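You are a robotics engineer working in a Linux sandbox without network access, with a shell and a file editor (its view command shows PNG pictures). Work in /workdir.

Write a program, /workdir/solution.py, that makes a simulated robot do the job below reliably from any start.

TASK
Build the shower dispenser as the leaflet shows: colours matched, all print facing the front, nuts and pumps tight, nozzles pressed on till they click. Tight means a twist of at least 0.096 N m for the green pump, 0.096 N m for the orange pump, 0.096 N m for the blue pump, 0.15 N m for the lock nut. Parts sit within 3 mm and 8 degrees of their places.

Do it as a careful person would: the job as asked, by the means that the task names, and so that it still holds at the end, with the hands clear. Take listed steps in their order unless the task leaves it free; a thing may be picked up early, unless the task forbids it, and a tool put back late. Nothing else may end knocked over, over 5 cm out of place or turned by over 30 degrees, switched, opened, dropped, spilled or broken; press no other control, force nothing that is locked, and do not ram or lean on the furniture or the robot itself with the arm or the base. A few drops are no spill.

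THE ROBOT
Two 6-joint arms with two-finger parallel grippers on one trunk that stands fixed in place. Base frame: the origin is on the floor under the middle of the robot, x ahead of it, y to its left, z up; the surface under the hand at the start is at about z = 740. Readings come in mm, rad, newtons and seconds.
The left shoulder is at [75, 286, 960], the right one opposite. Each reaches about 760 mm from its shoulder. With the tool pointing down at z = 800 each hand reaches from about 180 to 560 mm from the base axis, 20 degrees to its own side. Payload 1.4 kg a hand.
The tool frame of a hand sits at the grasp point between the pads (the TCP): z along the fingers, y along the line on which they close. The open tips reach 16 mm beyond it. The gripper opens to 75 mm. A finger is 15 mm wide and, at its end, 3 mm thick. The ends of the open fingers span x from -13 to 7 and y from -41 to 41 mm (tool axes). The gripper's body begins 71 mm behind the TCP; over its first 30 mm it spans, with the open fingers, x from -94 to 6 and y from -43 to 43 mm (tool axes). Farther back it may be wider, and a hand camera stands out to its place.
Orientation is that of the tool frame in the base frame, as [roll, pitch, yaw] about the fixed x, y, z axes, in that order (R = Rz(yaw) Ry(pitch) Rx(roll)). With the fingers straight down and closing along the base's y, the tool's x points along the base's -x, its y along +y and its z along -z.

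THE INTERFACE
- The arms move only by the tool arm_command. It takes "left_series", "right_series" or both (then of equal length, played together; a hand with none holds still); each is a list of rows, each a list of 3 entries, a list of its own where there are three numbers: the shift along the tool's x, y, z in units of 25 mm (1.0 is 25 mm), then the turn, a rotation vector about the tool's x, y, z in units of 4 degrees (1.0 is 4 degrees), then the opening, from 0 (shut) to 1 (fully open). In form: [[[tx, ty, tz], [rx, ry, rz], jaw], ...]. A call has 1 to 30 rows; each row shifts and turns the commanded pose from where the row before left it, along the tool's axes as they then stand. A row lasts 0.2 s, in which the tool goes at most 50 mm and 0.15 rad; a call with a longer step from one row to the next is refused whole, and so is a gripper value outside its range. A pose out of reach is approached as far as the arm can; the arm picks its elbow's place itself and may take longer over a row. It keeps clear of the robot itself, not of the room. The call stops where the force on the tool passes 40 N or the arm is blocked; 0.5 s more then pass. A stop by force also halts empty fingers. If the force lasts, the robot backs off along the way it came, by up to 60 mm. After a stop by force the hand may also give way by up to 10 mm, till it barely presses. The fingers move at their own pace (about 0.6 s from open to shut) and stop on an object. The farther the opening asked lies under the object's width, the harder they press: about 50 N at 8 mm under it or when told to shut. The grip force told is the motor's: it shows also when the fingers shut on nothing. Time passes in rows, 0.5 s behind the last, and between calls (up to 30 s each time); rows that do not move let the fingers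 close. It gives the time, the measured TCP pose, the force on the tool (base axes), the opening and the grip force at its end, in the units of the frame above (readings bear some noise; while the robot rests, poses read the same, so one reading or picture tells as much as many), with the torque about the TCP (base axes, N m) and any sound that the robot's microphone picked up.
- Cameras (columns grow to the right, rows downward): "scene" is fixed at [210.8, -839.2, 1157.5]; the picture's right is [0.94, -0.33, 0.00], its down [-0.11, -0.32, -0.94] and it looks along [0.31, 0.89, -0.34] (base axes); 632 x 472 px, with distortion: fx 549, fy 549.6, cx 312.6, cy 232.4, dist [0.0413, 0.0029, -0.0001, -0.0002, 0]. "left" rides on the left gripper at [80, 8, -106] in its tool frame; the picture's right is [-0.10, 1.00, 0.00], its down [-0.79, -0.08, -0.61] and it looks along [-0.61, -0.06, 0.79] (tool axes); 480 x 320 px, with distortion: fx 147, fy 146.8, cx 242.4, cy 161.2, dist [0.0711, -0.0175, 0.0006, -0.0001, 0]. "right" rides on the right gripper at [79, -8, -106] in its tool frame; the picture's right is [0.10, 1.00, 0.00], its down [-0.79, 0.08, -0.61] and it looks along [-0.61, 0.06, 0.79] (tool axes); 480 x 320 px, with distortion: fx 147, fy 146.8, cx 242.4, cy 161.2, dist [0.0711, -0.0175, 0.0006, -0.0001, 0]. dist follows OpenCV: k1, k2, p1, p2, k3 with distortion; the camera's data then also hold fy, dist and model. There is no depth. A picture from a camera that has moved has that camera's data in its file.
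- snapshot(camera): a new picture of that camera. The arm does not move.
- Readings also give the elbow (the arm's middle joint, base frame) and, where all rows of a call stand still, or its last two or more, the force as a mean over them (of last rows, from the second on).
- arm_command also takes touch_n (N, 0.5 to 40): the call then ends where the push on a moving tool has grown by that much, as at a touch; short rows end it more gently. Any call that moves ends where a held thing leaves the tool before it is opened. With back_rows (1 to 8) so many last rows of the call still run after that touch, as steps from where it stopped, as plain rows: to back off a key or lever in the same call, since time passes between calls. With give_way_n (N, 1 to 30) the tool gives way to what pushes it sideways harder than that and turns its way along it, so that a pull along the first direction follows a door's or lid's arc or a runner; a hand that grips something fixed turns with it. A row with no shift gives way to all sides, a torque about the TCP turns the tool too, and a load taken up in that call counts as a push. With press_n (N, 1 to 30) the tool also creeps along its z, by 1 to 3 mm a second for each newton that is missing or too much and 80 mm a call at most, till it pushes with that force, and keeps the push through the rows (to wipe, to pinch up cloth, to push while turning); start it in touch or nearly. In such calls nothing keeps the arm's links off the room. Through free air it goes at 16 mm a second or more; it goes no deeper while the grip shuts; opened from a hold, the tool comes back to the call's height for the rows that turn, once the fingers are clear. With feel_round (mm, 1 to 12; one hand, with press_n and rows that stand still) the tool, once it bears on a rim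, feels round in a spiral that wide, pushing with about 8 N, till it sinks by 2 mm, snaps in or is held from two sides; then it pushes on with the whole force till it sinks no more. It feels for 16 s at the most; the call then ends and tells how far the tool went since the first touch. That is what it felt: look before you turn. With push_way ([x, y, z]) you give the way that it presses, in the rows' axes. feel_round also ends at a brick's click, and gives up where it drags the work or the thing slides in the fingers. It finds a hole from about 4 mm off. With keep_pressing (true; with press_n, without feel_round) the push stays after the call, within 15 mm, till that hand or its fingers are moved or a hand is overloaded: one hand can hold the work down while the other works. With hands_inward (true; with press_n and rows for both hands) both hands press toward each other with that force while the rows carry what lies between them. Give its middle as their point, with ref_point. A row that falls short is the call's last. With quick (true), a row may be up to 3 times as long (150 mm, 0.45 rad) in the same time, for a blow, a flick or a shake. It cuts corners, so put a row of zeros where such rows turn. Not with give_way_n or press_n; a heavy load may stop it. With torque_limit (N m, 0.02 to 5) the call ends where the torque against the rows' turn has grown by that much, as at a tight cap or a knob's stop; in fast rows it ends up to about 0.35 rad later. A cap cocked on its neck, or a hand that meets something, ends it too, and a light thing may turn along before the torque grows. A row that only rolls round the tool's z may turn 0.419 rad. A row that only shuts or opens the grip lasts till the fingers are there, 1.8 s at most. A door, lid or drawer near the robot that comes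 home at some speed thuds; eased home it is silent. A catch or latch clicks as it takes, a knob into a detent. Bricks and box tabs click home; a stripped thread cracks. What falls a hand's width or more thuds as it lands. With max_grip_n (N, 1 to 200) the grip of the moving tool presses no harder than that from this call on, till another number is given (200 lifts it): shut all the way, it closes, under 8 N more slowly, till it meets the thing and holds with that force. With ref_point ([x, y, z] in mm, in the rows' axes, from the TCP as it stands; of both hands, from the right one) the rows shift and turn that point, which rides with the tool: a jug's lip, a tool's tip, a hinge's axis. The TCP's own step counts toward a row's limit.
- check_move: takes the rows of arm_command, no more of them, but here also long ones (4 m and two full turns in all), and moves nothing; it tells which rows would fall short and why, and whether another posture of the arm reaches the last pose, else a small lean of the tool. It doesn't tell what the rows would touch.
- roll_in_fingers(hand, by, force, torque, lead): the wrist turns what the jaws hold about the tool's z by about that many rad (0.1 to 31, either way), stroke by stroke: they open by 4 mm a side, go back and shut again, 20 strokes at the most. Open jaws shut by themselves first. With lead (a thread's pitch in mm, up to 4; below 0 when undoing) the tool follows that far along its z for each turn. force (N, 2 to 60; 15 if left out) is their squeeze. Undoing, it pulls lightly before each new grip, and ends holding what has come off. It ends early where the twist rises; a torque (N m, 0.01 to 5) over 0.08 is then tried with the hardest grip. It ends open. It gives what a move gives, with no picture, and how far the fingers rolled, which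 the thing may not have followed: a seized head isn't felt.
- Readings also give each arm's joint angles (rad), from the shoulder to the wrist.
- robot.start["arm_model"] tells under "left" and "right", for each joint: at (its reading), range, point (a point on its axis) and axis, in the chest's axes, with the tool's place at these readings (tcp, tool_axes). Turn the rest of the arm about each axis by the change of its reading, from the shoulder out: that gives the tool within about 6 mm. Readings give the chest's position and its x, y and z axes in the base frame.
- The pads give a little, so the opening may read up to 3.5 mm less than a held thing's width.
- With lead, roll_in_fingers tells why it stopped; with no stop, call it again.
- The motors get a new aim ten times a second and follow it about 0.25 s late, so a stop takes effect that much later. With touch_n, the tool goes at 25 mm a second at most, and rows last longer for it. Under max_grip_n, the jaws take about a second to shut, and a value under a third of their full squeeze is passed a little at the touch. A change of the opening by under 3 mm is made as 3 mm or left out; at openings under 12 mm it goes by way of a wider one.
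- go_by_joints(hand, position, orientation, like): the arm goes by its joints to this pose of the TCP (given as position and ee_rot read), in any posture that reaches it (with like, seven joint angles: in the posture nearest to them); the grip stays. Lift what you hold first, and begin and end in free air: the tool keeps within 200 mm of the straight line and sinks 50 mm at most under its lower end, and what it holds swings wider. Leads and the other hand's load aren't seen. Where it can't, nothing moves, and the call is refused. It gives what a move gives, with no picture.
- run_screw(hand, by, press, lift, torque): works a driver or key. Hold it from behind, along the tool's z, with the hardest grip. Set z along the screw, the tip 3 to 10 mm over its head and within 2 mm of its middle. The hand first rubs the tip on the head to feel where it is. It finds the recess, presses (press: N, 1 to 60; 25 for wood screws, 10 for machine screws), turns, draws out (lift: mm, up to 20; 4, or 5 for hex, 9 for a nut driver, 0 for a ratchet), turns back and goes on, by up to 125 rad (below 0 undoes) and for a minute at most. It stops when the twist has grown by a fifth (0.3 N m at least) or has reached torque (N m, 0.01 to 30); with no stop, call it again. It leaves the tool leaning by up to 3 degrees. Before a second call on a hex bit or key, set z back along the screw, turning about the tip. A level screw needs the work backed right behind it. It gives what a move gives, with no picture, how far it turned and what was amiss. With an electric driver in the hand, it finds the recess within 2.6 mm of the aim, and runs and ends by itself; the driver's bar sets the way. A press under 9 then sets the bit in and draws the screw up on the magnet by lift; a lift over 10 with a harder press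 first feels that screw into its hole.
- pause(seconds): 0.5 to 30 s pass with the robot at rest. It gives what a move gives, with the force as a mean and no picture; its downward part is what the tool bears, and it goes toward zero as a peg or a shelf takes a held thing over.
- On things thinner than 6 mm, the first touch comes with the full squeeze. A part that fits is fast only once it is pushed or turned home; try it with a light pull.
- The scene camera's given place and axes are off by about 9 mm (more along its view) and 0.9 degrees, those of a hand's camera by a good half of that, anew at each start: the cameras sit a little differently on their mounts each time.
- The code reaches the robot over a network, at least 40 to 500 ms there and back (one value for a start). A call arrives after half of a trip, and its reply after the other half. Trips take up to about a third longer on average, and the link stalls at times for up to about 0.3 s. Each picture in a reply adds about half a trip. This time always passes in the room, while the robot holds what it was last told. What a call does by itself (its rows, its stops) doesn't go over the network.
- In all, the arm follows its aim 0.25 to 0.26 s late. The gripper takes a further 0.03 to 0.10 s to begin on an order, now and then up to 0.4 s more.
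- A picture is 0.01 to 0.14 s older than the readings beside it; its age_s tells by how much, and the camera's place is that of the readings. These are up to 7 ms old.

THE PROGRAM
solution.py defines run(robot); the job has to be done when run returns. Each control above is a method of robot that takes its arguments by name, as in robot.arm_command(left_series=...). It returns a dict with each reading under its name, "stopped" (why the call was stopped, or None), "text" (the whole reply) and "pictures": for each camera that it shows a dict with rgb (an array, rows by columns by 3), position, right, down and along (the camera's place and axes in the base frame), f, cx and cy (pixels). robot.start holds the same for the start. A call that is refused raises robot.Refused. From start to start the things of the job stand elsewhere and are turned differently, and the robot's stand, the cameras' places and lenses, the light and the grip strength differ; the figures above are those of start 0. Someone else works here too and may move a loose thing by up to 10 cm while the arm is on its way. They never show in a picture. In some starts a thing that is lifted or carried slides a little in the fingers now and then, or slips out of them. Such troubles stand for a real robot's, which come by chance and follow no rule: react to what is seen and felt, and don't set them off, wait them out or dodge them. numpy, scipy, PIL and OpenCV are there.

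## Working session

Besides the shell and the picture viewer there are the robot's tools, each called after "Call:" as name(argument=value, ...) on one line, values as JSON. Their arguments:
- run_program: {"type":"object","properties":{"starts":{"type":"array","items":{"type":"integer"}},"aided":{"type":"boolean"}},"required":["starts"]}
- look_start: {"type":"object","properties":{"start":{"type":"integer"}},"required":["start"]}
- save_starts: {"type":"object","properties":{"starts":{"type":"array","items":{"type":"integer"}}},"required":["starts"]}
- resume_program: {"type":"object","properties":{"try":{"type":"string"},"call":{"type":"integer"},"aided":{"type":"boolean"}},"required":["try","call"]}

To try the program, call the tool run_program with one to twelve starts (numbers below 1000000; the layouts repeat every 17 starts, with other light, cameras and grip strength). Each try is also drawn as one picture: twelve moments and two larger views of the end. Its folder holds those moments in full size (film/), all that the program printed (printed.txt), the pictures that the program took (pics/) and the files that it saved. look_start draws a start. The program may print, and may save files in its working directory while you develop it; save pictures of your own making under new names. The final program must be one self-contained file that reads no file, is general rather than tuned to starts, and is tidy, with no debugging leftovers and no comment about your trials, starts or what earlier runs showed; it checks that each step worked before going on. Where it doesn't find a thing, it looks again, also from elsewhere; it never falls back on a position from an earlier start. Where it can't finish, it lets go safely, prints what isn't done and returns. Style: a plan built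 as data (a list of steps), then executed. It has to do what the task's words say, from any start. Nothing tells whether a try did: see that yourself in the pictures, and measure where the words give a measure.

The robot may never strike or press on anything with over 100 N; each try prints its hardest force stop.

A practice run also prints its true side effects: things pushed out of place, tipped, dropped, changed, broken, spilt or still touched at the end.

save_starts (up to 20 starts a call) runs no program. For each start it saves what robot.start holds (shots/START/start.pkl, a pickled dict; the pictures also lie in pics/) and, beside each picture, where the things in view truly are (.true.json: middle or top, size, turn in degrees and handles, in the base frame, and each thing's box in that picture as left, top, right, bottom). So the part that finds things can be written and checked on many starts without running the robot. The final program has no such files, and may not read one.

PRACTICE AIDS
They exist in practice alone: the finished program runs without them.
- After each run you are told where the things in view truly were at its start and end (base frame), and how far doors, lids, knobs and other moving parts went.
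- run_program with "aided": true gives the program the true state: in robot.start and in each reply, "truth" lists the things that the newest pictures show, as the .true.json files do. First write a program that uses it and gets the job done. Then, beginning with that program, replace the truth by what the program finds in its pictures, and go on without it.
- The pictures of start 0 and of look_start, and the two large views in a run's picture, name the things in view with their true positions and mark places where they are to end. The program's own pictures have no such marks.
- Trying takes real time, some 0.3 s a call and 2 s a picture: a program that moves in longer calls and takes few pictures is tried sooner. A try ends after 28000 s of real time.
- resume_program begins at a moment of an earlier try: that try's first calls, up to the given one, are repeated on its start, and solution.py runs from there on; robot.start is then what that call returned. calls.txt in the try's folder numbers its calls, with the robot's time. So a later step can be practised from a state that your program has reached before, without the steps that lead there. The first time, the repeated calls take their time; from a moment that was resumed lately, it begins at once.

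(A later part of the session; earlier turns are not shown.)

```bash
cd /workdir && cat src/h_space.py src/i_rig.py solution.py dev.py lib.py devv.py mont.py tab.py; python3 tab.py
```

```text
# ---------------------------------------------------------------- free space

PLATFORM_EDGE, PLATFORM_TOP = 168.0, 865.0


@functools.cache
def hand_skin(side, opening):
    """Points on the hand, closer together towards the fingertips."""
    solids = hand_shape(side, opening).solids
    return np.vstack([solid.skin(5 if solid.centre[2] > -20 else 9) for solid in solids]).astype(np.float32)


@functools.cache
def kind_skin(kind):
    return np.vstack([solid.skin(7) for solid in kind.solids]).astype(np.float32)


def depth_in(kind, points):
    """How deep the deepest of the points lies in the shape; below zero outside."""
    return np.max([-(points @ solid.planes[:, :3].T + solid.planes[:, 3]).max(-1).min(-1)
                   for solid in kind.solids], 0)


class Space:
    """A height map of the things on the table, widened by several margins."""
    CELL, CORNER, CELLS = 2.0, np.array([60.0, -760.0]), np.array([450, 760])
    MARGINS = np.array([1, 3, 6, 10, 16, 50])

    def __init__(self, things):
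        height = np.zeros(self.CELLS, np.float32)
        height[:int((PLATFORM_EDGE - self.CORNER[0]) / self.CELL)] = PLATFORM_TOP
        for thing in things:
            for solid in thing.kind.solids:
                self.stamp(height, solid, thing.pose)
        self.maps = []
        for margin in self.MARGINS:
            disc = cv2.getStructuringElement(cv2.MORPH_ELLIPSE, [2 * int(margin / self.CELL) + 1] * 2)
            self.maps.append(cv2.dilate(height, disc) + np.float32(margin))
        self.maps = np.array(self.maps).reshape(len(self.MARGINS), -1)

    def stamp(self, height, solid, pose):
        corners = (apply(pose, solid.corners)[:, :2] - self.CORNER) / self.CELL
        low, high = np.clip([corners.min(0) - 1, corners.max(0) + 2], 0, self.CELLS).astype(int)
        cells = grid(np.arange(low[0], high[0]), np.arange(low[1], high[1]))
        planes = solid.planes @ inverse(pose)
        outside = ((cells + 0.5) * self.CELL + self.CORNER) @ planes[:, :2].T + planes[:, 3] - 0.8
        level = -outside / np.where(np.abs(planes[:, 2]) < 1e-6, 1e-6, planes[:, 2])
        top = np.where(planes[:, 2] > -1e-6, level, np.inf).min(1)
        there = top > np.where(planes[:, 2] > -1e-6, TABLE, level).max(1)
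        np.maximum.at(height, tuple(cells[there].T), top[there] - 0.8)

    def cells(self, points):
        cells = np.clip((points[..., :2] - self.CORNER) / self.CELL, 0, self.CELLS - 1).astype(np.int32)
        return cells[..., 0] * self.CELLS[1] + cells[..., 1]

    def room(self, poses, points):
        """For each pose, the widest margin that these points keep; 0 where they touch."""
        room = np.zeros(len(poses))
        for rows in np.array_split(np.arange(len(poses)), 1 + len(poses) // 200):
            placed = apply(poses[rows].astype(np.float32), points)
            cells, z = self.cells(placed), placed[..., 2]
            clear = z.min(1, initial=np.inf) > TABLE + 0.8
            for margin, height in zip(self.MARGINS[:-1], self.maps):
                clear[clear] = (z[clear] > height[cells[clear]]).all(1)
                room[rows[clear]] = margin
        return room

    def arm_room(self, arm, q, points):
        """The same for postures of an arm, with its wrist and forearm."""
        joints = chain(arm.root, q)[1]
        links = np.stack([joints[:, 4], joints[:, 3], joints[:, 2:4].mean(1)], 1)
        clear = (links[..., 2] > np.maximum(self.maps[-1][self.cells(links)], TABLE + 50)).all(1)
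        return self.room(arm.tool_at(q), points) * clear

    def route(self, arm, start, goal, points):
        """Postures to pass from one posture to another with these points of the hand and its load."""
        @functools.cache
        def room_between(a, b):
            a, b = np.array(a), np.array(b)
            q = np.linspace(a, b, 2 + int(np.abs(b - a) @ [500, 450, 350, 250, 200, 150] / 14))
            return self.arm_room(arm, q[1:], points).min()

        def ways_out(q):
            pose = arm.tool_at(q)
            inward = unit((arm.root - pose[:3, 3]) * [1, 1, 0])
            moves = grid([0, 35, 70, 110, 160, 220], [0, 50, 120, -60])
            found = arm.joints_for(shifted(pose, moves[:, :1] * Z + moves[:, 1:] * inward))
            return [q, *found[1:][leeway(found[1:]) > 0.04]]

        ends = np.maximum(self.arm_room(arm, np.array([start, goal]), points), 0)
        hubs = [[], *[[np.r_[yaw, HOME[1:5], roll]] for yaw, roll in ((start[0], start[5]), (goal[0], goal[5]))]]
        routes = [np.array([start, a, *hub, b, goal]) for a in ways_out(start) for b in ways_out(goal) for hub in hubs]
        routes.sort(key=lambda route: norm(np.diff(route, axis=0) * [4, 4, 3, 2, 2, 1]).sum())
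        for margin in (16, 10, 6, 3):
            for route in routes:
                needs = [min(margin, ends[0]), *[margin] * (len(route) - 3), min(margin, ends[1])]
                if all(norm(b - a) < 1e-9 or room_between(tuple(a), tuple(b)) >= need
                       for a, b, need in zip(route, route[1:], needs)):
                    return [b for a, b in zip(route, route[1:]) if norm(b - a) > 1e-9]
        raise Trouble(f"no free way for the {arm.name} arm")


# ---------------------------------------------------------------- moving and looking

class Rig:
    """The robot's controls, with the soft joints' lag made up for."""

    def __init__(self, robot):
        self.robot, self.map = robot, Map(robot.start)
        self.arms, self.things = self.map.arms, self.map.things
        self.stopped, self.sounds = None, []

    def call(self, control, **arguments):
        reply = getattr(self.robot, control)(**arguments)
        for arm in self.arms:
            arm.read(reply)
        self.stopped = reply["stopped"]
        return reply

    def held(self, arm):
        return next((thing for thing in self.map.known() if thing.parent is arm), None)

    def look(self, arm, *wanted):
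        """Takes a picture and corrects the map by it; says whether all wanted things were where expected."""
        self.picture = Picture(self.robot.snapshot(camera=arm.name)["pictures"][arm.name], arm)
        arm.q = self.picture.q
        fits = self.map.take_in(self.picture, *wanted)
        return all(fits[thing] for thing in wanted)

    def send(self, arm, aims, **options):
        """Sends one row for each of these aims of the joints; says whether all were run."""
        poses = chain(arm.root, np.array([arm.aim, *aims]))[0]
        steps = inverse(poses[:-1]) @ poses[1:]
        rows = [[list(shift), list(rotation), float(arm.jaw)] for shift, rotation in
                zip((steps[:, :3, 3] / 25).tolist(), (turn_of(steps) / (4 * DEG)).tolist())]
        for first in range(0, len(rows), 30):
            self.call("arm_command", **{f"{arm.name}_series": rows[first:first + 30]}, **options)
            if self.stopped:
                arm.aim, arm.astray = arm.q - load_torques(arm.root, arm.q, arm.wrench) / STIFFNESS, True
                return False
        arm.aim = aims[-1]
        return True

    def paced(self, arm, start, end, speed):
        """Aims from one posture to the next, with a soft start and stop; speed is in mm a second."""
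        poses = chain(arm.root, np.linspace(start, end, 9))[0]
        steps = step_between(poses[:-1], poses[1:])
        rows = 8 * max(norm(steps[:, :3]).max() / min(0.2 * speed, 46), norm(steps[:, 3:]).max() / 0.14)
        count = int(np.ceil(rows + min(rows, 1.5)))
        pace = np.minimum(np.minimum(np.arange(1, count + 1) / 2, np.arange(count, 0, -1) / 2.5), 1)
        if pace.sum() < rows:
            pace = np.ones(count)
        return list(start + np.outer(np.cumsum(pace) / pace.sum(), end - start))

    def drive(self, arm, goals, speed=230, free=True, extra=0.0, **options):
        """Moves the joints through these readings; extra is added to the aims, to push with."""
        aims, here, lead = [arm.aim], arm.q, arm.aim - arm.q
        for goal in goals:
            moving = np.abs(goal - here) > 0.0006
            drag = FRICTION * np.sign(goal - here)
            lead = np.where(moving | (not free), arm.droop + drag * moving + extra, lead)
            start, here = here + lead, np.where(moving, goal, here)
            aims += self.paced(arm, aims[-1], start, 230) + self.paced(arm, start, here + lead, speed)
        done = self.send(arm, aims[1:] or aims, **options)
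        if done and free:
            arm.droop = arm.droop + 0.7 * moving * np.clip(here - arm.q, -0.015, 0.015)
        return done

    def settle(self, arm, goal, within=0.7, tries=4):
        """Corrects the joints in free air till the tool is this near its goal, in mm."""
        for _ in range(tries):
            miss = step_between(arm.pose, arm.tool_at(goal))
            if norm(miss[:3]) < within and norm(miss[3:]) < within / 100:
                break
            self.drive(arm, [goal])

    def rebase(self, arm):
        """Makes the robot's aim and the one reckoned here the same again."""
        pose = chain(arm.root, arm.q + arm.droop)[0]
        arm.aim, arm.astray = arm.q + arm.droop, False
        self.call("go_by_joints", hand=arm.name, position=pose[:3, 3].tolist(),
                  orientation=Rotation.from_matrix(pose[:3, :3]).as_euler("xyz").tolist())

    def grip(self, arm, opening, newtons=200):
        arm.jaw = float(np.clip(opening / 75, 0, 1))
        self.send(arm, [arm.aim], max_grip_n=newtons)

    def skin(self, arm):
        """Points on the hand and on what it holds."""
        load = self.held(arm)
        points = hand_skin(arm.side, round(arm.opening / 3) * 3)
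        return points if load is None else np.vstack([points, apply(load.local, kind_skin(load.kind))], dtype=np.float32)

    def space(self, *without):
        return Space([thing for thing in self.map.known(*without) if thing.parent not in self.arms])

    def travel(self, arm, goal):
        """Goes round all things to a posture."""
        if not self.drive(arm, self.space().route(arm, arm.q, goal, self.skin(arm))):
            raise Trouble(f"the {arm.name} arm was stopped on its way: {self.stopped}")


def aimed(position, heading, pitch=0.0, roll=0.0):
    """A tool pose that leans towards a heading; the camera lies behind it, unless rolled. In degrees."""
    return frame(position) @ spun(Z, heading) @ spun(Y, -np.asarray(pitch)) @ spun(Z, roll) @ frame(rotation=DOWN)
import sys; sys.path.insert(0,'/workdir')
from dev import *
def run(robot):
    R=Rig(Spy(robot));rec=[]
    d0=R.drive
    def drive(arm,goals,**k):
        q0=arm.q;r=d0(arm,goals,**k);rec.append((arm.name,q0,goals[-1],arm.aim,arm.q,R.robot.t));return r
    R.drive=drive
    for a in R.arms:
        q=a.q;R.rebase(a);print(a.name,'rebase',(a.aim-a.q)*1000,R.robot.t,R.robot.last['text'][-200:] if a.side<0 else '')
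    for a in R.arms: R.drive(a,[HOME+[a.side*.5,0,0,0,0,0]])
    Ps=[];M=R.map
    VIEWS=[((330,110,1000),0,10,0),((400,60,990),-25,30,0),((360,100,960),-10,0,-80),((380,130,950),-30,10,90),((400,300,990),0,35,0),((330,330,960),0,0,0),((400,330,960),10,10,-90),((380,420,980),25,30,0),((360,420,960),20,0,70)]
    for a in R.arms:
        s=a.side
        for (x,y,z),hd,pi,ro in VIEWS:
            q=a.joints_for(aimed((x,s*y,z),s*hd,pi,s*ro));R.drive(a,[q]);R.look(a);Ps.append(R.picture)
            for n in['stand','bar']+[c+' flask' for c in COLOURS]:
                if not M.things[n].known: M.find(M.things[n],[R.picture],.42,1)
        rng=np.random.default_rng(1)
        for k in range(3):
            p=np.array([rng.uniform(330,430),s*rng.uniform(50,300),960]);T=aimed(p,-s*15,rng.uniform(10,40),rng.uniform(-30,30));R.drive(a,[a.joints_for(T)])
            for dz,dl in((-25,0),(-10,2),(0,1),(-10,1),(10,0)):
                T=shifted(T,[rng.normal()*dl,rng.normal()*dl,dz]);q=a.joints_for(T);e=[]
                for i in range(3):
                    R.drive(a,[q],speed=60);e.append(norm(a.pose[:3,3]-T[:3,3]))
                if s<0: print(dz,dl,np.array(e),end=' ')
            if s<0: print()
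        R.drive(a,[HOME+[s*.5,0,0,0,0,0]])
    pickle.dump(rec,open('rec.pkl','wb'));pickle.dump((M,Ps),open('survey.pkl','wb'))
    for n in['leaflet','rack','holder']+list(M.things):
        t=M.things[n]
        if not t.known and t.kind.marks:
            ok=M.find(t,Ps,.25);print(n[:3],n[-4:],f'{M.last_score:.2f}',end='; ')
    print();errors(M,truth_poses(robot.start['truth']))
# dev wrapper: logging and truth comparison
from devv import *
LOG=dict(moves=[],looks=[])
class Spy:
    def __init__(s,r): s.r=r;s.start=r.start;s.Refused=r.Refused;s.n=0;s.t=0;s.truth=None;s.last=None
    def __getattr__(s,k):
        def f(**a):
            r=getattr(s.r,k)(**a);s.n+=1;s.t=r.get('t',s.t);s.last=r
            if k=='snapshot': s.truth=r.get('truth')
            elif r['stopped']: print(f'  [{s.n}] STOP',k,r['stopped'])
            return r
        return f
import os,glob
os.environ.setdefault('OMP_NUM_THREADS','1');os.environ.setdefault('OPENBLAS_NUM_THREADS','1')
for _f in sorted(glob.glob(os.environ.get('SRC','/workdir/src')+'/*.py')):
    exec(compile(open(_f).read(),_f,'exec'))
import pickle,json,time,sys
np.set_printoptions(precision=2,suppress=True,linewidth=200)
from mont import mont
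from lib import *
def load_run(run):
    L=pickle.load(open(f'runs/{run}/log.pkl','rb'));st=int(run.split('start')[1])
    S=pickle.load(open(f'shots/{st%17}/start.pkl','rb'))
    if st>=17:
        for h in('left','right'):
            j=json.load(open(f'runs/{run}/pics/000_{h}.json'));d=dict(S['pictures'][h]);d['rgb']=cv2.imread(f'runs/{run}/pics/000_{h}.png')[...,::-1]
            S['pictures'][h]=d
    return S,L
def truth_poses(truth):
    out={};nuts=['first nut','second nut']
    for t in truth:
        T=frame([*t['centre'][:2],t['foot_top_z'][0]],about(Z,t['yaw']*DEG));n=t['name'].replace('dispenser ','').replace('lock ','')
        if 'nozzle' in n: T=T@frame([0,11.5,0])
        if n=='nut':
            if not nuts: continue
            n=nuts.pop(0)
        out[n]=T
    return out
def all_truth(st):
    T={}
    for c in ('scene','left','right'):
        for t in json.load(open(f'/workdir/shots/{st%17}/pics/000_{c}.true.json'))['things']: T[(t['name'],tuple(t['centre']))]=t
    return truth_poses(T.values())
def overlay(M,P,things=None,sc=2,hand=True,crop=None):
    im=cv2.resize(P.raw[...,::-1],None,fx=sc,fy=sc,interpolation=cv2.INTER_CUBIC)
    def dots(u,c):
        for x,y in ((u[P.shows(u,1)]+.5)*sc-.5).round().astype(int): im[y,x]=c
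    for t in things or M.known():
        e=M.edge_points(P,t);dots(P.pixels(apply(t.pose,e[0])),(255,0,255))
    if hand:
        a,b,_=P.hand.lines(apply(inverse(P.tool),P.pose[:3,3]));pts=(a[:,None]+(b-a)[:,None]*np.linspace(0,1,25)[:,None]).reshape(-1,3)
        pts=pts[pts[:,2]>-90];dots(P.pixels(apply(P.tool,pts)),(0,255,255))
    if crop: im=im[crop[1]*sc:crop[3]*sc,crop[0]*sc:crop[2]*sc]
    return im
def errors(M,T,show=True):
    names=[n for n in T if n in M.things and M.things[n].known]
< truncated lines 299-305 >
...ok,1]-a[ok,1]*b[ok,0]).sum(),(a*b)[ok].sum());e=a@about(Z,an)[:2,:2].T-b
    out={}
    for n,x in zip(names,e):
        y=wrap(yaw_of(M.things[n].pose)+an-yaw_of(T[n]))/DEG;k=M.things[n].kind
        per=90 if 'flask' in n else 180 if n=='bar' or 'plate' in n else 360
        out[n]=(norm(x),0 if k.round else (y+per/2)%per-per/2,M.things[n].pose[2,3]-T[n][2,3])
    if show: print(' gauge',A[ok].mean(0)-B[ok].mean(0),round(an/DEG,2),' '.join(f"{n[0]}{n.split()[-1][:3]}:{v[0]:.1f}/{v[1]:.0f}" for n,v in out.items()),'MISSING',[n for n,t in M.things.items() if not t.known])
    return out
import sys,pickle,cv2,numpy as np
def mont(ims,cols,scale=1,out='v/m.png',labels=None):
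    ims=[cv2.resize(i,None,fx=scale,fy=scale,interpolation=cv2.INTER_CUBIC) for i in ims]
    H=max(i.shape[0] for i in ims);W=max(i.shape[1] for i in ims)
    rows=(len(ims)+cols-1)//cols
    M=np.zeros((rows*H,cols*W,3),np.uint8)
    for k,i in enumerate(ims):
        i=i.copy()
        if labels is not None: cv2.putText(i,str(labels[k]),(4,16),0,.55,(0,255,255),1,cv2.LINE_AA)
        M[k//cols*H:k//cols*H+i.shape[0],k%cols*W:k%cols*W+i.shape[1]]=i
    cv2.imwrite(out,M)
if __name__=='__main__':
    L=pickle.load(open(sys.argv[1]+'/log.pkl','rb'))
    idx=eval(sys.argv[2]);cols=int(sys.argv[3]);sc=float(sys.argv[4])
    crop=eval(sys.argv[5]) if len(sys.argv)>5 else None
    ims=[L[i]['pic']['rgb'][...,::-1] for i in idx]
    if crop: ims=[i[crop[1]:crop[3],crop[0]:crop[2]] for i in ims]
    mont(ims,cols,sc,labels=list(idx))
import json,pickle,sys
for i in range(17):
    T={}
    for c in ('scene','left','right'):
        for t in json.load(open(f'shots/{i}/pics/000_{c}.true.json'))['things']:
            T[(t['name'],tuple(t['centre']))]=t
    s=pickle.load(open(f'shots/{i}/start.pkl','rb'))
    print('==',i,'chest',s['chest position'],s['chest axes'][0],'L',s['left_position'],s['left_ee_rot'],'R',s['right_position'],s['right_ee_rot'], 'cam',s['pictures']['scene']['position'],s['pictures']['scene']['f'],s['pictures']['left']['f'],s['pictures']['right']['f'])
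    print('  '+'; '.join(f"{k[0]} {[int(x) for x in k[1]]} y{t['yaw']:.0f}"+(f" TILT{t['tilt']}" if t['tilt'] else '') for k,t in sorted(T.items())))
== 0 chest [0.0, 0.2, 959.9] [1.0, -0.0002, 0.0] L [264.1, 72.9, 1008.7] [3.141, 0.007, 3.138] R [347.9, -235.0, 1008.9] [3.131, 0.007, -3.141] cam [ 210.8 -839.2 1157.5] 549.0 147.0 147.0
  blue flask [300, 276, 805] y62; blue nameplate [400, 230, 758] y-90; blue nozzle [485, -191, 749] y54; blue pump [555, -320, 817] y-90; dispenser stand [494, -27, 806] y118; green flask [272, 368, 805] y-168; green nameplate [400, 155, 758] y-90; green nozzle [463, -318, 749] y-90; green pump [555, -375, 817] y-90; lock bar [325, -50, 753] y-90; lock nut [354, -227, 748] y-84; lock nut [405, -246, 748] y-120; orange flask [558, 228, 805] y85; orange nameplate [400, 305, 758] y-90; orange nozzle [473, -382, 749] y-128; orange pump [555, -265, 817] y-90
== 1 chest [-0.1, 0.0, 960.0] [1.0, 0.0, 0.0] L [306.0, 301.7, 1007.4] [3.133, 0.002, 3.14] R [257.3, -355.5, 1007.8] [3.14, 0.002, -3.133] cam [  43.6 -772.6 1947.1] 631.2 147.0 147.0
  blue flask [527, 4, 805] y-170; blue nameplate [350, 130, 758] y-90; blue nozzle [384, -343, 749] y-86; blue pump [505, -420, 817] y-90; dispenser stand [417, -165, 806] y-76; green flask [554, -209, 805] y7; green nameplate [350, 55, 758] y-90; green nozzle [304, -366, 749] y-94; green pump [505, -475, 817] y-90; lock bar [275, -150, 753] y-90; lock nut [230, -377, 748] y-113; lock nut [283, -305, 748] y-117; orange flask [240, 94, 805] y19; orange nameplate [350, 205, 758] y-90; orange nozzle [387, -435, 749] y-98; orange pump [505, -365, 817] y-90
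== 2 chest [-0.1, -0.2, 959.9] [1.0, -0.0002, 0.0] L [264.2, 66.3, 1009.4] [-3.131, 0.0, 3.138] R [246.4, -481.6, 1006.5] [-3.133, -0.003, 3.14] cam [  90.5 -474.7 1681.4] 631.2 147.0 147.0
  blue flask [590, -113, 805] y-97; blue nameplate [400, 280, 758] y-90; blue nozzle [463, -212, 749] y-101; blue pump [555, -270, 817] y-90; dispenser stand [479, 7, 806] y77; green flask [640, 275, 805] y37; green nameplate [400, 205, 758] y-90; green nozzle [387, -165, 749] y71; green pump [555, -325, 817] y-90; lock bar [327, 3, 753] y-91; lock nut [314, -186, 748] y-124; lock nut [391, -321, 748] y-95; orange flask [615, 142, 805] y-66; orange nameplate [400, 355, 758] y-90; orange nozzle [450, -278, 749] y-59; orange pump [555, -215, 817] y-90
== 3 chest [-0.1, 0.0, 960.1] [1.0, -0.0002, 0.0] L [267.2, 60.9, 1008.8] [-3.14, 0.009, 3.14] R [323.6, -224.7, 1008.3] [3.134, 0.0, 3.14] cam [   60.3 -1476.9  1781.9] 631.2 147.0 147.0
  blue flask [291, 171, 805] y-113; blue nameplate [400, 180, 758] y-90; blue nozzle [483, -331, 749] y-85; blue pump [555, -370, 817] y-90; dispenser stand [512, -106, 806] y97; green flask [528, 136, 805] y19; green nameplate [400, 105, 758] y-90; green nozzle [347, -353, 749] y-112; green pump [555, -425, 817] y-90; lock bar [325, -100, 753] y-90; lock nut [275, -351, 748] y-118; lock nut [413, -217, 748] y179; orange flask [331, 280, 805] y97; orange nameplate [400, 255, 758] y-90; orange nozzle [350, -452, 749] y31; orange pump [555, -315, 817] y-90
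== 4 chest [0.1, -0.1, 960.1] [1.0, -0.0002, 0.0] L [269.7, 36.6, 1008.9] [3.133, -0.002, 3.134] R [314.1, -236.3, 1008.3] [3.133, -0.004, -3.14] cam [ -49.5 -771.7 1459.2] 546.1 147.0 147.0
  blue flask [409, -203, 805] y-149; blue nameplate [350, 130, 758] y-90; blue nozzle [521, -245, 749] y-108; blue pump [505, -420, 817] y-90; dispenser stand [471, -92, 806] y-2; green flask [560, 220, 805] y-104; green nameplate [350, 55, 758] y-90; green nozzle [340, -417, 749] y162; green pump [505, -475, 817] y-90; lock bar [275, -150, 753] y-90; lock nut [424, -303, 748] y143; lock nut [471, -298, 748] y-70; orange flask [279, 198, 805] y135; orange nameplate [350, 205, 758] y-90; orange nozzle [416, -473, 749] y62; orange pump [505, -365, 817] y-90
== 5 chest [-0.1, 0.0, 960.0] [1.0, -0.0002, 0.0] L [260.1, 83.6, 1008.3] [3.138, 0.004, 3.138] R [321.2, -225.0, 1007.9] [3.138, -0.014, -3.142] cam [ 315.   707.  1499.8] 407.9 147.0 147.0
  blue flask [351, 400, 805] y-31; blue nameplate [400, 230, 758] y-90; blue nozzle [339, -210, 749] y-105; blue pump [555, -320, 817] y-90; dispenser stand [534, -89, 806] y177; green flask [270, 159, 805] y-9; green nameplate [400, 155, 758] y-90; green nozzle [463, -325, 749] y-109; green pump [555, -375, 817] y-90; lock bar [325, -50, 753] y-90; lock nut [409, -227, 748] y-84; lock nut [472, -215, 748] y133; orange flask [605, 214, 805] y-17; orange nameplate [400, 305, 758] y-90; orange nozzle [387, -380, 749] y-105; orange pump [555, -265, 817] y-90
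== 6 chest [-0.1, -0.0, 960.1] [1.0, -0.0002, 0.0] L [279.3, 440.7, 1005.5] [3.131, 0.001, -3.138] R [324.9, -223.5, 1008.4] [3.136, 0.0, 3.141] cam [ -81.  -907.  1573.8] 631.2 147.0 147.0
  blue flask [479, 219, 805] y95; blue nameplate [400, 230, 758] y-90; blue nozzle [460, -260, 749] y-90; blue pump [555, -320, 817] y-90; dispenser stand [546, -35, 806] y114; green flask [659, 268, 805] y167; green nameplate [400, 155, 758] y-90; green nozzle [437, -213, 749] y-80; green pump [555, -375, 817] y-90; lock bar [328, -49, 753] y-89; lock nut [351, -251, 748] y-78; lock nut [399, -167, 748] y-10; orange flask [570, 260, 805] y-120; orange nameplate [400, 305, 758] y-90; orange nozzle [478, -304, 749] y-75; orange pump [555, -265, 817] y-90
== 7 chest [0.2, 0.0, 959.9] [1.0, 0.0, 0.0] L [306.9, 300.3, 1004.4] [3.135, -0.002, 3.133] R [286.4, -408.5, 1007.9] [3.134, 0.004, 3.138] cam [ 153.8  -64.4 1818.9] 534.0 147.0 147.0
  blue flask [282, 288, 805] y-174; blue nameplate [350, 130, 758] y-90; blue nozzle [382, -335, 749] y-62; blue pump [505, -420, 817] y-90; dispenser stand [442, -193, 806] y160; green flask [413, -30, 805] y80; green nameplate [350, 55, 758] y-90; green nozzle [450, -310, 749] y-70; green pump [505, -475, 817] y-90; lock bar [275, -150, 753] y-90; lock nut [215, -363, 748] y-71; lock nut [261, -327, 748] y-75; orange flask [347, -24, 805] y-88; orange nameplate [350, 205, 758] y-90; orange nozzle [331, -504, 749] y42; orange pump [505, -365, 817] y-90
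== 8 chest [-0.0, 0.1, 959.9] [1.0, 0.0, 0.0] L [290.3, 162.2, 1008.4] [-3.135, -0.002, 3.138] R [274.5, -445.6, 1007.2] [-3.128, 0.0, 3.138] cam [-114.4  584.4 1981.7] 581.4 147.0 147.0
  blue flask [594, 324, 805] y173; blue nameplate [450, 330, 758] y-90; blue nozzle [438, -102, 749] y-86; blue pump [605, -220, 817] y-90; dispenser stand [574, 77, 806] y62; green flask [750, 353, 805] y162; green nameplate [450, 255, 758] y-90; green nozzle [450, -206, 749] y-20; green pump [605, -275, 817] y-90; lock bar [375, 50, 753] y-90; lock nut [338, -185, 748] y-2; lock nut [447, -42, 748] y-59; orange flask [333, 388, 805] y-90; orange nameplate [450, 405, 758] y-90; orange nozzle [511, -282, 749] y-94; orange pump [605, -165, 817] y-90
== 9 chest [-0.0, -0.2, 959.7] [1.0, -0.0002, 0.0] L [289.4, 167.5, 1030.6] [3.138, 0.004, 3.138] R [260.7, -77.7, 1009.1] [3.131, 0.0, -3.138] cam [ 152.7  813.6 1507.2] 441.9 147.0 147.0
  blue flask [505, 461, 805] y103; blue nameplate [350, 330, 758] y-90; blue nozzle [526, -49, 749] y-12; blue pump [505, -220, 817] y-90; dispenser stand [453, 64, 806] y14; green flask [448, 256, 805] y-45; green nameplate [350, 255, 758] y-90; green nozzle [338, -246, 749] y-103; green pump [505, -275, 817] y-90; lock bar [275, 50, 753] y-90; lock nut [360, -155, 748] y-123; lock nut [374, -91, 748] y-105; orange flask [358, 512, 805] y177; orange nameplate [350, 405, 758] y-90; orange nozzle [404, -293, 749] y-126; orange pump [505, -165, 817] y-90
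== 10 chest [-0.1, -0.2, 960.0] [1.0, -0.0002, 0.0] L [276.7, 441.9, 1006.1] [3.129, -0.002, -3.14] R [245.6, -482.7, 1006.0] [-3.128, -0.001, 3.135] cam [ 251.2  536.1 1677.4] 444.5 147.0 147.0
  blue flask [494, 169, 805] y179; blue nameplate [400, 230, 758] y-90; blue nozzle [458, -204, 749] y-88; blue pump [555, -320, 817] y-90; dispenser stand [554, -16, 806] y-126; green flask [483, 263, 805] y-114; green nameplate [400, 155, 758] y-90; green nozzle [384, -342, 749] y-66; green pump [555, -375, 817] y-90; lock bar [325, -50, 753] y-90; lock nut [368, -238, 748] y-97; lock nut [511, -172, 748] y-95; orange flask [527, 372, 805] y-82; orange nameplate [400, 305, 758] y-90; orange nozzle [467, -313, 749] y128; orange pump [555, -265, 817] y-90
== 11 chest [0.1, -0.0, 960.0] [1.0, -0.0002, 0.0] L [271.5, 35.0, 1009.3] [-3.14, 0.008, 3.138] R [315.9, -235.0, 1008.5] [3.133, 0.0, 3.139] cam [  19.3 -927.3 1777. ] 598.1 147.0 147.0
  blue flask [419, 123, 805] y85; blue nameplate [300, 180, 758] y-90; blue nozzle [322, -291, 749] y-162; blue pump [455, -370, 817] y-90; dispenser stand [439, -151, 806] y165; green flask [458, 4, 805] y28; green nameplate [300, 105, 758] y-90; green nozzle [370, -369, 749] y-88; green pump [455, -425, 817] y-90; lock bar [225, -100, 753] y-90; lock nut [255, -278, 748] y-64; lock nut [300, -363, 748] y-110; orange flask [559, 324, 805] y-73; orange nameplate [300, 255, 758] y-90; orange nozzle [365, -465, 749] y-106; orange pump [455, -315, 817] y-90
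== 12 chest [0.1, 0.0, 959.9] [1.0, -0.0002, 0.0] L [289.2, 418.8, 1005.7] [3.135, -0.007, -3.138] R [227.3, -498.8, 1009.3] [-3.126, 0.01, 3.141] cam [ 177.6 -622.8 1639.2] 465.4 147.0 147.0
  blue flask [361, 119, 805] y134; blue nameplate [450, 230, 758] y-90; blue nozzle [498, -280, 749] y-107; blue pump [605, -320, 817] y-90; dispenser stand [579, -64, 806] y-162; green flask [591, 248, 805] y-73; green nameplate [450, 155, 758] y-90; green nozzle [426, -310, 749] y-114; green pump [605, -375, 817] y-90; lock bar [375, -50, 753] y-90; lock nut [441, -373, 748] y-103; lock nut [473, -215, 748] y-160; orange flask [371, 211, 805] y8; orange nameplate [450, 305, 758] y-90; orange nozzle [516, -341, 749] y-117; orange pump [605, -265, 817] y-90
== 13 chest [0.2, 0.0, 959.9] [1.0, -0.0002, 0.0] L [269.1, 52.4, 1009.1] [-3.136, 0.01, 3.138] R [325.1, -294.9, 1008.5] [3.136, 0.009, -3.135] cam [ -23.1 -883.7 1207.4] 546.2 147.0 147.0
  blue flask [335, -192, 805] y-111; blue nameplate [300, 180, 758] y-90; blue nozzle [394, -259, 749] y-57; blue pump [455, -370, 817] y-90; dispenser stand [469, -44, 806] y90; green flask [404, 150, 805] y-48; green nameplate [300, 105, 758] y-90; green nozzle [345, -365, 749] y-62; green pump [455, -425, 817] y-90; lock bar [225, -100, 753] y-90; lock nut [229, -271, 748] y-122; lock nut [292, -312, 748] y132; orange flask [232, 195, 805] y136; orange nameplate [300, 255, 758] y-90; orange nozzle [256, -459, 749] y-94; orange pump [455, -315, 817] y-90
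== 14 chest [0.1, 0.0, 959.9] [1.0, -0.0002, 0.0] L [299.7, 147.5, 1008.6] [-3.142, 0.003, 3.14] R [309.7, -126.8, 1008.5] [-3.138, 0.009, -3.138] cam [ 203.9 -627.  1391.6] 578.2 147.0 147.0
  blue flask [235, 422, 805] y31; blue nameplate [350, 330, 758] y-90; blue nozzle [350, -124, 749] y-76; blue pump [505, -220, 817] y-90; dispenser stand [489, 62, 806] y171; green flask [491, 192, 805] y-152; green nameplate [350, 255, 758] y-90; green nozzle [334, -195, 749] y-177; green pump [505, -275, 817] y-90; lock bar [275, 50, 753] y-90; lock nut [246, -104, 748] y-97; lock nut [445, -40, 748] y-39; orange flask [519, 277, 805] y13; orange nameplate [350, 405, 758] y-90; orange nozzle [383, -262, 749] y-71; orange pump [505, -165, 817] y-90
== 15 chest [0.1, 0.1, 960.0] [1.0, 0.0, 0.0] L [268.0, 45.8, 1009.4] [-3.129, 0.0, 3.138] R [269.5, -289.5, 1007.6] [-3.134, 0.0, 3.142] cam [-146.3  678.3 1735.6] 631.2 147.0 147.0
  blue flask [354, -172, 805] y13; blue nameplate [302, 154, 758] y-90 TILT9; blue nozzle [319, -238, 749] y-63; blue pump [455, -370, 817] y-90; dispenser stand [503, -16, 806] y-87; green flask [277, 215, 782] y146 TILT71; green nameplate [300, 83, 758] y-90; green nozzle [346, -382, 749] y-71; green pump [455, -425, 817] y-90; lock bar [225, -100, 753] y-90; lock nut [244, -416, 748] y82; lock nut [283, -286, 748] y-98; orange flask [373, 123, 805] y75; orange nameplate [302, 254, 758] y-90 TILT9; orange nozzle [280, -465, 749] y-106; orange pump [455, -315, 817] y-90
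== 16 chest [0.1, -0.0, 960.0] [1.0, -0.0002, 0.0] L [271.5, 37.8, 1009.0] [-3.14, 0.009, 3.138] R [308.2, -246.5, 1008.2] [3.136, 0.005, 3.14] cam [ 133.4 -711.4 1348.1] 579.2 147.0 147.0
  blue flask [452, 330, 805] y-28; blue nameplate [350, 230, 758] y-90; blue nozzle [522, -179, 749] y88; blue pump [505, -320, 817] y-90; dispenser stand [371, -42, 806] y-93; green flask [240, 227, 805] y-165; green nameplate [350, 155, 758] y-90; green nozzle [438, -222, 749] y-97; green pump [505, -375, 817] y-90; lock bar [275, -50, 753] y-90; lock nut [236, -226, 748] y-110; lock nut [319, -231, 748] y-125; orange flask [549, 60, 805] y164; orange nameplate [350, 305, 758] y-90; orange nozzle [314, -314, 749] y-55; orange pump [505, -265, 817] y-90
```

View /workdir/start0/pics/000_scene.png

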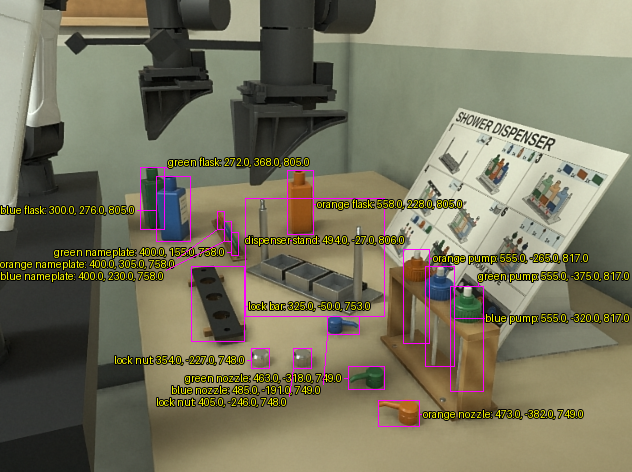

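Call:
run_program(starts=[0,8,13,15], aided=true)

```text
start 0: the program ran to its end; ended at 190 s after 138 calls; force stops 0; side effects: none; picture: runs/010_start0/film.png
truly, at the start (base frame, mm): dispenser stand middle [494.0, -27.0, 806.0], turned 118.0 degrees; green flask middle [272.0, 368.0, 805.0], turned -168.0 degrees; green nameplate middle [400.0, 155.0, 758.0], turned -90.0 degrees; orange flask middle [558.0, 228.0, 805.0], turned 85.0 degrees; orange nameplate middle [400.0, 305.0, 758.0], turned -90.0 degrees; blue flask middle [300.0, 276.0, 805.0], turned 62.0 degrees; blue nameplate middle [400.0, 230.0, 758.0], turned -90.0 degrees; lock bar middle [325.0, -50.0, 753.0], turned -90.0 degrees; green pump middle [555.0, -375.0, 817.0], turned -90.0 degrees; green nozzle middle [463.0, -318.0, 749.0], turned -90.0 degrees; orange pump middle [555.0, -265.0, 817.0], turned -90.0 degrees; orange nozzle middle [473.0, -382.0, 749.0], turned -128.0 degrees; blue pump middle [555.0, -320.0, 817.0], turned -90.0 degrees; blue nozzle middle [485.0, -191.0, 749.0], turned 54.0 degrees; lock nut middle [354.0, -227.0, 748.0], turned -84.0 degrees; lock nut middle [405.0, -246.0, 748.0], turned -120.0 degrees
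truly, at the end (base frame, mm): dispenser stand middle [494.0, -27.0, 806.0], turned 118.0 degrees; green flask middle [272.0, 368.0, 805.0], turned -168.0 degrees; green nameplate middle [400.0, 155.0, 758.0], turned -90.0 degrees; orange flask middle [558.0, 228.0, 805.0], turned 85.0 degrees; orange nameplate middle [400.0, 305.0, 758.0], turned -90.0 degrees; blue flask middle [300.0, 276.0, 805.0], turned 62.0 degrees; blue nameplate middle [400.0, 230.0, 758.0], turned -90.0 degrees; lock bar middle [325.0, -50.0, 753.0], turned -90.0 degrees; green pump middle [555.0, -375.0, 817.0], turned -90.0 degrees; green nozzle middle [463.0, -318.0, 749.0], turned -90.0 degrees; orange pump middle [555.0, -265.0, 817.0], turned -90.0 degrees; orange nozzle middle [473.0, -382.0, 749.0], turned -128.0 degrees; blue pump middle [555.0, -320.0, 817.0], turned -90.0 degrees; blue nozzle middle [485.0, -191.0, 749.0], turned 54.0 degrees; lock nut middle [354.0, -227.0, 748.0], turned -84.0 degrees; lock nut middle [405.0, -246.0, 748.0], turned -120.0 degrees
left rebase [-0.42 -0.02  0.03 -0.    0.    0.42] 0.9 
right rebase [0. 0. 0. 0. 0. 0.] 1.7 ght_joint angles: [0.188, 0.255, 0.0, 1.421, 1.457, 1.562, 0.188]
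right_elbow: [145.0, -284.0, 1215.0]
chest position: [0.0, 0.2, 959.9]
chest axes: [[1.0, 0.0, 0.0], [0.0, 1.0, 0.0], [0.0, 0.0, 1.0]]
-25 0 [1.05 0.26 0.68] -10 2 [2.23 1.45 1.96] 0 1 [1.63 0.77 2.15] -10 1 [1.1  0.32 0.48] 10 0 [1.81 0.68 0.3 ] 
-25 0 [1.46 2.96 1.2 ] -10 2 [2.63 0.96 1.94] 0 1 [0.76 1.88 1.29] -10 1 [1.57 1.8  1.56] 10 0 [1.02 1.81 3.45] 
-25 0 [3.32 2.44 3.26] -10 2 [1.49 1.36 3.2 ] 0 1 [1.36 1.52 0.89] -10 1 [2.97 2.55 0.47] 10 0 [2.28 1.31 1.59] 
lea flet 0.34; rac rack 0.63; hol lder 0.36; fir  nut 0.37; sec  nut 0.32; gre late 0.49; gre pump 0.76; gre zzle 0.46; ora late 0.46; ora pump 0.72; ora zzle 0.48; blu late 0.46; blu pump 0.72; blu zzle 0.42; 
 gauge [-8.12 -4.15] 0.76 ssta:1.0/0 gfla:2.4/-0 gnam:1.0/-0 ofla:1.3/-1 onam:2.3/-0 bfla:1.2/-0 bnam:1.7/-0 bbar:0.5/0 gpum:1.1/0 gnoz:1.1/0 opum:1.1/0 onoz:1.2/1 bpum:1.2/0 bnoz:0.9/1 fnut:0.7/0 snut:0.9/0 MISSING ['cradle']

start 8: the program crashed; ended at 2 s after 3 calls; force stops 0; side effects: none; picture: runs/010_start8/film.png
truly, at the start (base frame, mm): dispenser stand middle [574.0, 77.0, 806.0], turned 62.0 degrees; green flask middle [750.0, 353.0, 805.0], turned 162.0 degrees; green nameplate middle [450.0, 255.0, 758.0], turned -90.0 degrees; orange flask middle [333.0, 388.0, 805.0], turned -90.0 degrees; orange nameplate middle [450.0, 405.0, 758.0], turned -90.0 degrees; blue flask middle [594.0, 324.0, 805.0], turned 173.0 degrees; blue nameplate middle [450.0, 330.0, 758.0], turned -90.0 degrees; lock bar middle [375.0, 50.0, 753.0], turned -90.0 degrees; green pump middle [605.0, -275.0, 817.0], turned -90.0 degrees; green nozzle middle [450.0, -206.0, 749.0], turned -20.0 degrees; orange pump middle [605.0, -165.0, 817.0], turned -90.0 degrees; orange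 nozzle middle [511.0, -282.0, 749.0], turned -94.0 degrees; blue pump middle [605.0, -220.0, 817.0], turned -90.0 degrees; blue nozzle middle [438.0, -102.0, 749.0], turned -86.0 degrees; lock nut middle [447.0, -42.0, 748.0], turned -59.0 degrees; lock nut middle [338.0, -185.0, 748.0], turned -2.0 degrees
truly, at the end (base frame, mm): dispenser stand middle [574.0, 77.0, 806.0], turned 62.0 degrees; green flask middle [750.0, 353.0, 805.0], turned 162.0 degrees; green nameplate middle [450.0, 255.0, 758.0], turned -90.0 degrees; orange flask middle [333.0, 388.0, 805.0], turned -90.0 degrees; orange nameplate middle [450.0, 405.0, 758.0], turned -90.0 degrees; blue flask middle [594.0, 324.0, 805.0], turned 173.0 degrees; blue nameplate middle [450.0, 330.0, 758.0], turned -90.0 degrees; lock bar middle [375.0, 50.0, 753.0], turned -90.0 degrees; green pump middle [605.0, -275.0, 817.0], turned -90.0 degrees; green nozzle middle [450.0, -206.0, 749.0], turned -20.0 degrees; orange pump middle [605.0, -165.0, 817.0], turned -90.0 degrees; orange nozzle middle [511.0, -282.0, 749.0], turned -94.0 degrees; blue pump middle [605.0, -220.0, 817.0], turned -90.0 degrees; blue nozzle middle [438.0, -102.0, 749.0], turned -86.0 degrees; lock nut middle [447.0, -42.0, 748.0], turned -59.0 degrees; lock nut middle [338.0, -185.0, 748.0], turned -2.0 degrees
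left rebase [0. 0. 0. 0. 0. 0.] 0.9 
right rebase [0. 0. 0. 0. 0. 0.] 1.8 t_joint angles: [-0.506, 0.091, 0.0, 1.623, 1.421, 1.585, -0.503]
right_elbow: [98.8, -321.1, 1223.0]
chest position: [-0.0, 0.1, 959.9]
chest axes: [[1.0, 0.0, 0.0], [0.0, 1.0, 0.0], [0.0, 0.0, 1.0]]
Traceback (most recent call last):
  File "solution.py", line 11, in run
    for a in R.arms: R.drive(a,[HOME+[a.side*.5,0,0,0,0,0]])
                     ~~~~~~~^^^^^^^^^^^^^^^^^^^^^^^^^^^^^^^^
  File "solution.py", line 7, in drive
    q0=arm.q;r=d0(arm,goals,**k);rec.append((arm.name,q0,goals[-1],arm.aim,arm.q,R.robot.t));return r
               ~~^^^^^^^^^^^^^^^
  File "/workdir/src/i_rig.py", line 64, in drive
    done = self.send(arm, aims[1:] or aims, **options)
  File "/workdir/src/i_rig.py", line 37, in send
    self.call("arm_command", **{f"{arm.name}_series": rows[first:first + 30]}, **options)
    ~~~~~~~~~^^^^^^^^^^^^^^^^^^^^^^^^^^^^^^^^^^^^^^^^^^^^^^^^^^^^^^^^^^^^^^^^^^^^^^^^^^^^
  File "/workdir/src/i_rig.py", line 14, in call
    reply = getattr(self.robot, control)(**arguments)
  File "/workdir/dev.py", line 8, in f
    r=getattr(s.r,k)(**a);s.n+=1;s.t=r.get('t',s.t);s.last=r
Refused: 1.0013333333333332 is not a number from 0 to 1

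start 13: the program ran to its end; ended at 191 s after 138 calls; force stops 0; side effects: none; picture: runs/010_start13/film.png
truly, at the start (base frame, mm): dispenser stand middle [469.0, -44.0, 806.0], turned 90.0 degrees; green flask middle [404.0, 150.0, 805.0], turned -48.0 degrees; green nameplate middle [300.0, 105.0, 758.0], turned -90.0 degrees; orange flask middle [232.0, 195.0, 805.0], turned 136.0 degrees; orange nameplate middle [300.0, 255.0, 758.0], turned -90.0 degrees; blue flask middle [335.0, -192.0, 805.0], turned -111.0 degrees; blue nameplate middle [300.0, 180.0, 758.0], turned -90.0 degrees; lock bar middle [225.0, -100.0, 753.0], turned -90.0 degrees; green pump middle [455.0, -425.0, 817.0], turned -90.0 degrees; green nozzle middle [345.0, -365.0, 749.0], turned -62.0 degrees; orange pump middle [455.0, -315.0, 817.0], turned -90.0 degrees; orange nozzle middle [256.0, -459.0, 749.0], turned -94.0 degrees; blue pump middle [455.0, -370.0, 817.0], turned -90.0 degrees; blue nozzle middle [394.0, -259.0, 749.0], turned -57.0 degrees; lock nut middle [292.0, -312.0, 748.0], turned 132.0 degrees; lock nut middle [229.0, -271.0, 748.0], turned -122.0 degrees
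truly, at the end (base frame, mm): dispenser stand middle [469.0, -44.0, 806.0], turned 90.0 degrees; green flask middle [404.0, 150.0, 805.0], turned -48.0 degrees; green nameplate middle [300.0, 105.0, 758.0], turned -90.0 degrees; orange flask middle [232.0, 195.0, 805.0], turned 136.0 degrees; orange nameplate middle [300.0, 255.0, 758.0], turned -90.0 degrees; blue flask middle [335.0, -192.0, 805.0], turned -111.0 degrees; blue nameplate middle [300.0, 180.0, 758.0], turned -90.0 degrees; lock bar middle [225.0, -100.0, 753.0], turned -90.0 degrees; green pump middle [455.0, -425.0, 817.0], turned -90.0 degrees; green nozzle middle [345.0, -365.0, 749.0], turned -62.0 degrees; orange pump middle [455.0, -315.0, 817.0], turned -90.0 degrees; orange nozzle middle [256.0, -459.0, 749.0], turned -94.0 degrees; blue pump middle [455.0, -370.0, 817.0], turned -90.0 degrees; blue nozzle middle [394.0, -259.0, 749.0], turned -57.0 degrees; lock nut middle [292.0, -312.0, 748.0], turned 132.0 degrees; lock nut middle [229.0, -271.0, 748.0], turned -122.0 degrees
left rebase [-0.4  -0.01  0.01 -0.    0.    0.4 ] 0.9 
right rebase [-0.6  -0.02  0.02 -0.01 -0.01 -1.4 ] 1.7 ght_joint angles: [0.016, 0.138, 0.0, 1.562, 1.431, 1.566, 0.007]
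right_elbow: [116.1, -299.0, 1221.0]
chest position: [0.2, 0.0, 959.9]
chest axes: [[1.0, 0.0, 0.0], [0.0, 1.0, 0.0], [0.0, 0.0, 1.0]]
-25 0 [1.03 1.86 5.24] -10 2 [1.93 1.55 1.62] 0 1 [1.81 1.45 2.95] -10 1 [1.32 0.92 0.9 ] 10 0 [1.55 0.96 0.89] 
-25 0 [1.14 1.24 1.31] -10 2 [2.14 1.11 1.33] 0 1 [2.03 1.43 2.36] -10 1 [2.78 1.48 2.29] 10 0 [0.49 2.94 1.37] 
-25 0 [1.34 1.16 1.33] -10 2 [0.77 1.53 2.06] 0 1 [2.51 1.89 0.86] -10 1 [1.47 1.43 2.13] 10 0 [1.01 0.71 1.58] 
lea flet 0.43; rac rack 0.54; hol lder 0.40; fir  nut 0.51; sec  nut 0.49; gre late 0.46; gre pump 0.75; gre zzle 0.45; ora late 0.39; ora pump 0.72; ora zzle 0.42; blu late 0.47; blu pump 0.71; blu zzle 0.38; 
 gauge [-21.64  -5.65] 0.41 ssta:1.3/-0 gfla:1.8/-0 gnam:1.1/-0 ofla:10.1/-0 onam:3.5/-1 bfla:0.7/0 bnam:1.1/-0 bbar:1.1/-0 gpum:2.2/0 gnoz:0.6/-1 opum:1.7/0 onoz:0.7/-2 bpum:1.6/0 bnoz:1.0/-52 fnut:1.3/0 snut:0.5/0 MISSING ['cradle']

start 15: the program ran to its end; ended at 194 s after 138 calls; force stops 0; side effects: none; picture: runs/010_start15/film.png
truly, at the start (base frame, mm): dispenser stand middle [503.0, -16.0, 806.0], turned -87.0 degrees; green flask middle [277.0, 215.0, 782.0], turned 146.0 degrees; green nameplate middle [300.0, 83.0, 758.0], turned -90.0 degrees; orange flask middle [373.0, 123.0, 805.0], turned 75.0 degrees; orange nameplate middle [302.0, 254.0, 758.0], turned -90.0 degrees; blue flask middle [354.0, -172.0, 805.0], turned 13.0 degrees; blue nameplate middle [302.0, 154.0, 758.0], turned -90.0 degrees; lock bar middle [225.0, -100.0, 753.0], turned -90.0 degrees; green pump middle [455.0, -425.0, 817.0], turned -90.0 degrees; green nozzle middle [346.0, -382.0, 749.0], turned -71.0 degrees; orange pump middle [455.0, -315.0, 817.0], turned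 -90.0 degrees; orange nozzle middle [280.0, -465.0, 749.0], turned -106.0 degrees; blue pump middle [455.0, -370.0, 817.0], turned -90.0 degrees; blue nozzle middle [319.0, -238.0, 749.0], turned -63.0 degrees; lock nut middle [283.0, -286.0, 748.0], turned -98.0 degrees; lock nut middle [244.0, -416.0, 748.0], turned 82.0 degrees
truly, at the end (base frame, mm): dispenser stand middle [503.0, -16.0, 806.0], turned -87.0 degrees; green flask middle [277.0, 215.0, 782.0], turned 146.0 degrees; green nameplate middle [300.0, 83.0, 758.0], turned -90.0 degrees; orange flask middle [373.0, 123.0, 805.0], turned 75.0 degrees; orange nameplate middle [302.0, 254.0, 758.0], turned -90.0 degrees; blue flask middle [354.0, -172.0, 805.0], turned 13.0 degrees; blue nameplate middle [302.0, 154.0, 758.0], turned -90.0 degrees; lock bar middle [225.0, -100.0, 753.0], turned -90.0 degrees; green pump middle [455.0, -425.0, 817.0], turned -90.0 degrees; green nozzle middle [346.0, -382.0, 749.0], turned -71.0 degrees; orange pump middle [455.0, -315.0, 817.0], turned -90.0 degrees; orange nozzle middle [280.0, -465.0, 749.0], turned -106.0 degrees; blue pump middle [455.0, -370.0, 817.0], turned -90.0 degrees; blue nozzle middle [319.0, -238.0, 749.0], turned -63.0 degrees; lock nut middle [283.0, -286.0, 748.0], turned -98.0 degrees; lock nut middle [244.0, -416.0, 748.0], turned 82.0 degrees
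left rebase [0. 0. 0. 0. 0. 0.] 0.9 
right rebase [0. 0. 0. 0. 0. 0.] 1.8 ght_joint angles: [0.045, -0.065, 0.0, 1.777, 1.429, 1.578, 0.047]
right_elbow: [62.9, -300.1, 1222.9]
chest position: [0.1, 0.1, 960.0]
chest axes: [[1.0, 0.0, 0.0], [0.0, 1.0, 0.0], [0.0, 0.0, 1.0]]
-25 0 [1.63 0.97 1.3 ] -10 2 [1.77 0.98 1.16] 0 1 [0.65 1.31 1.31] -10 1 [1.66 1.2  2.1 ] 10 0 [0.37 1.17 1.17] 
-25 0 [2.45 1.3  1.3 ] -10 2 [1.52 1.77 0.77] 0 1 [0.88 0.84 1.52] -10 1 [2.65 1.34 0.94] 10 0 [0.77 1.72 0.65] 
-25 0 [3.92 1.61 2.16] -10 2 [1.   2.93 2.03] 0 1 [2.19 1.58 0.59] -10 1 [1.93 1.04 1.31] 10 0 [1.47 1.34 1.15] 
lea flet 0.38; rac rack 0.54; hol lder 0.23; fir  nut 0.56; sec  nut 0.47; hol lder 0.24; gre lask 0.40; gre late 0.41; gre pump 0.74; gre zzle 0.46; ora late 0.33; ora pump 0.73; ora zzle 0.42; blu late 0.43; blu pump 0.73; blu zzle 0.47; 
 gauge [-2.71  1.34] -0.47 ssta:1.6/1 gfla:31.4/-0 gnam:2.2/0 ofla:2.1/1 onam:20.4/4 bfla:0.8/0 bnam:4.0/-1 bbar:0.6/0 gpum:0.7/0 gnoz:0.3/-1 opum:0.3/0 onoz:0.7/-0 bpum:0.5/0 bnoz:0.1/-141 fnut:1.3/0 snut:1.9/0 MISSING ['holder', 'cradle']
```

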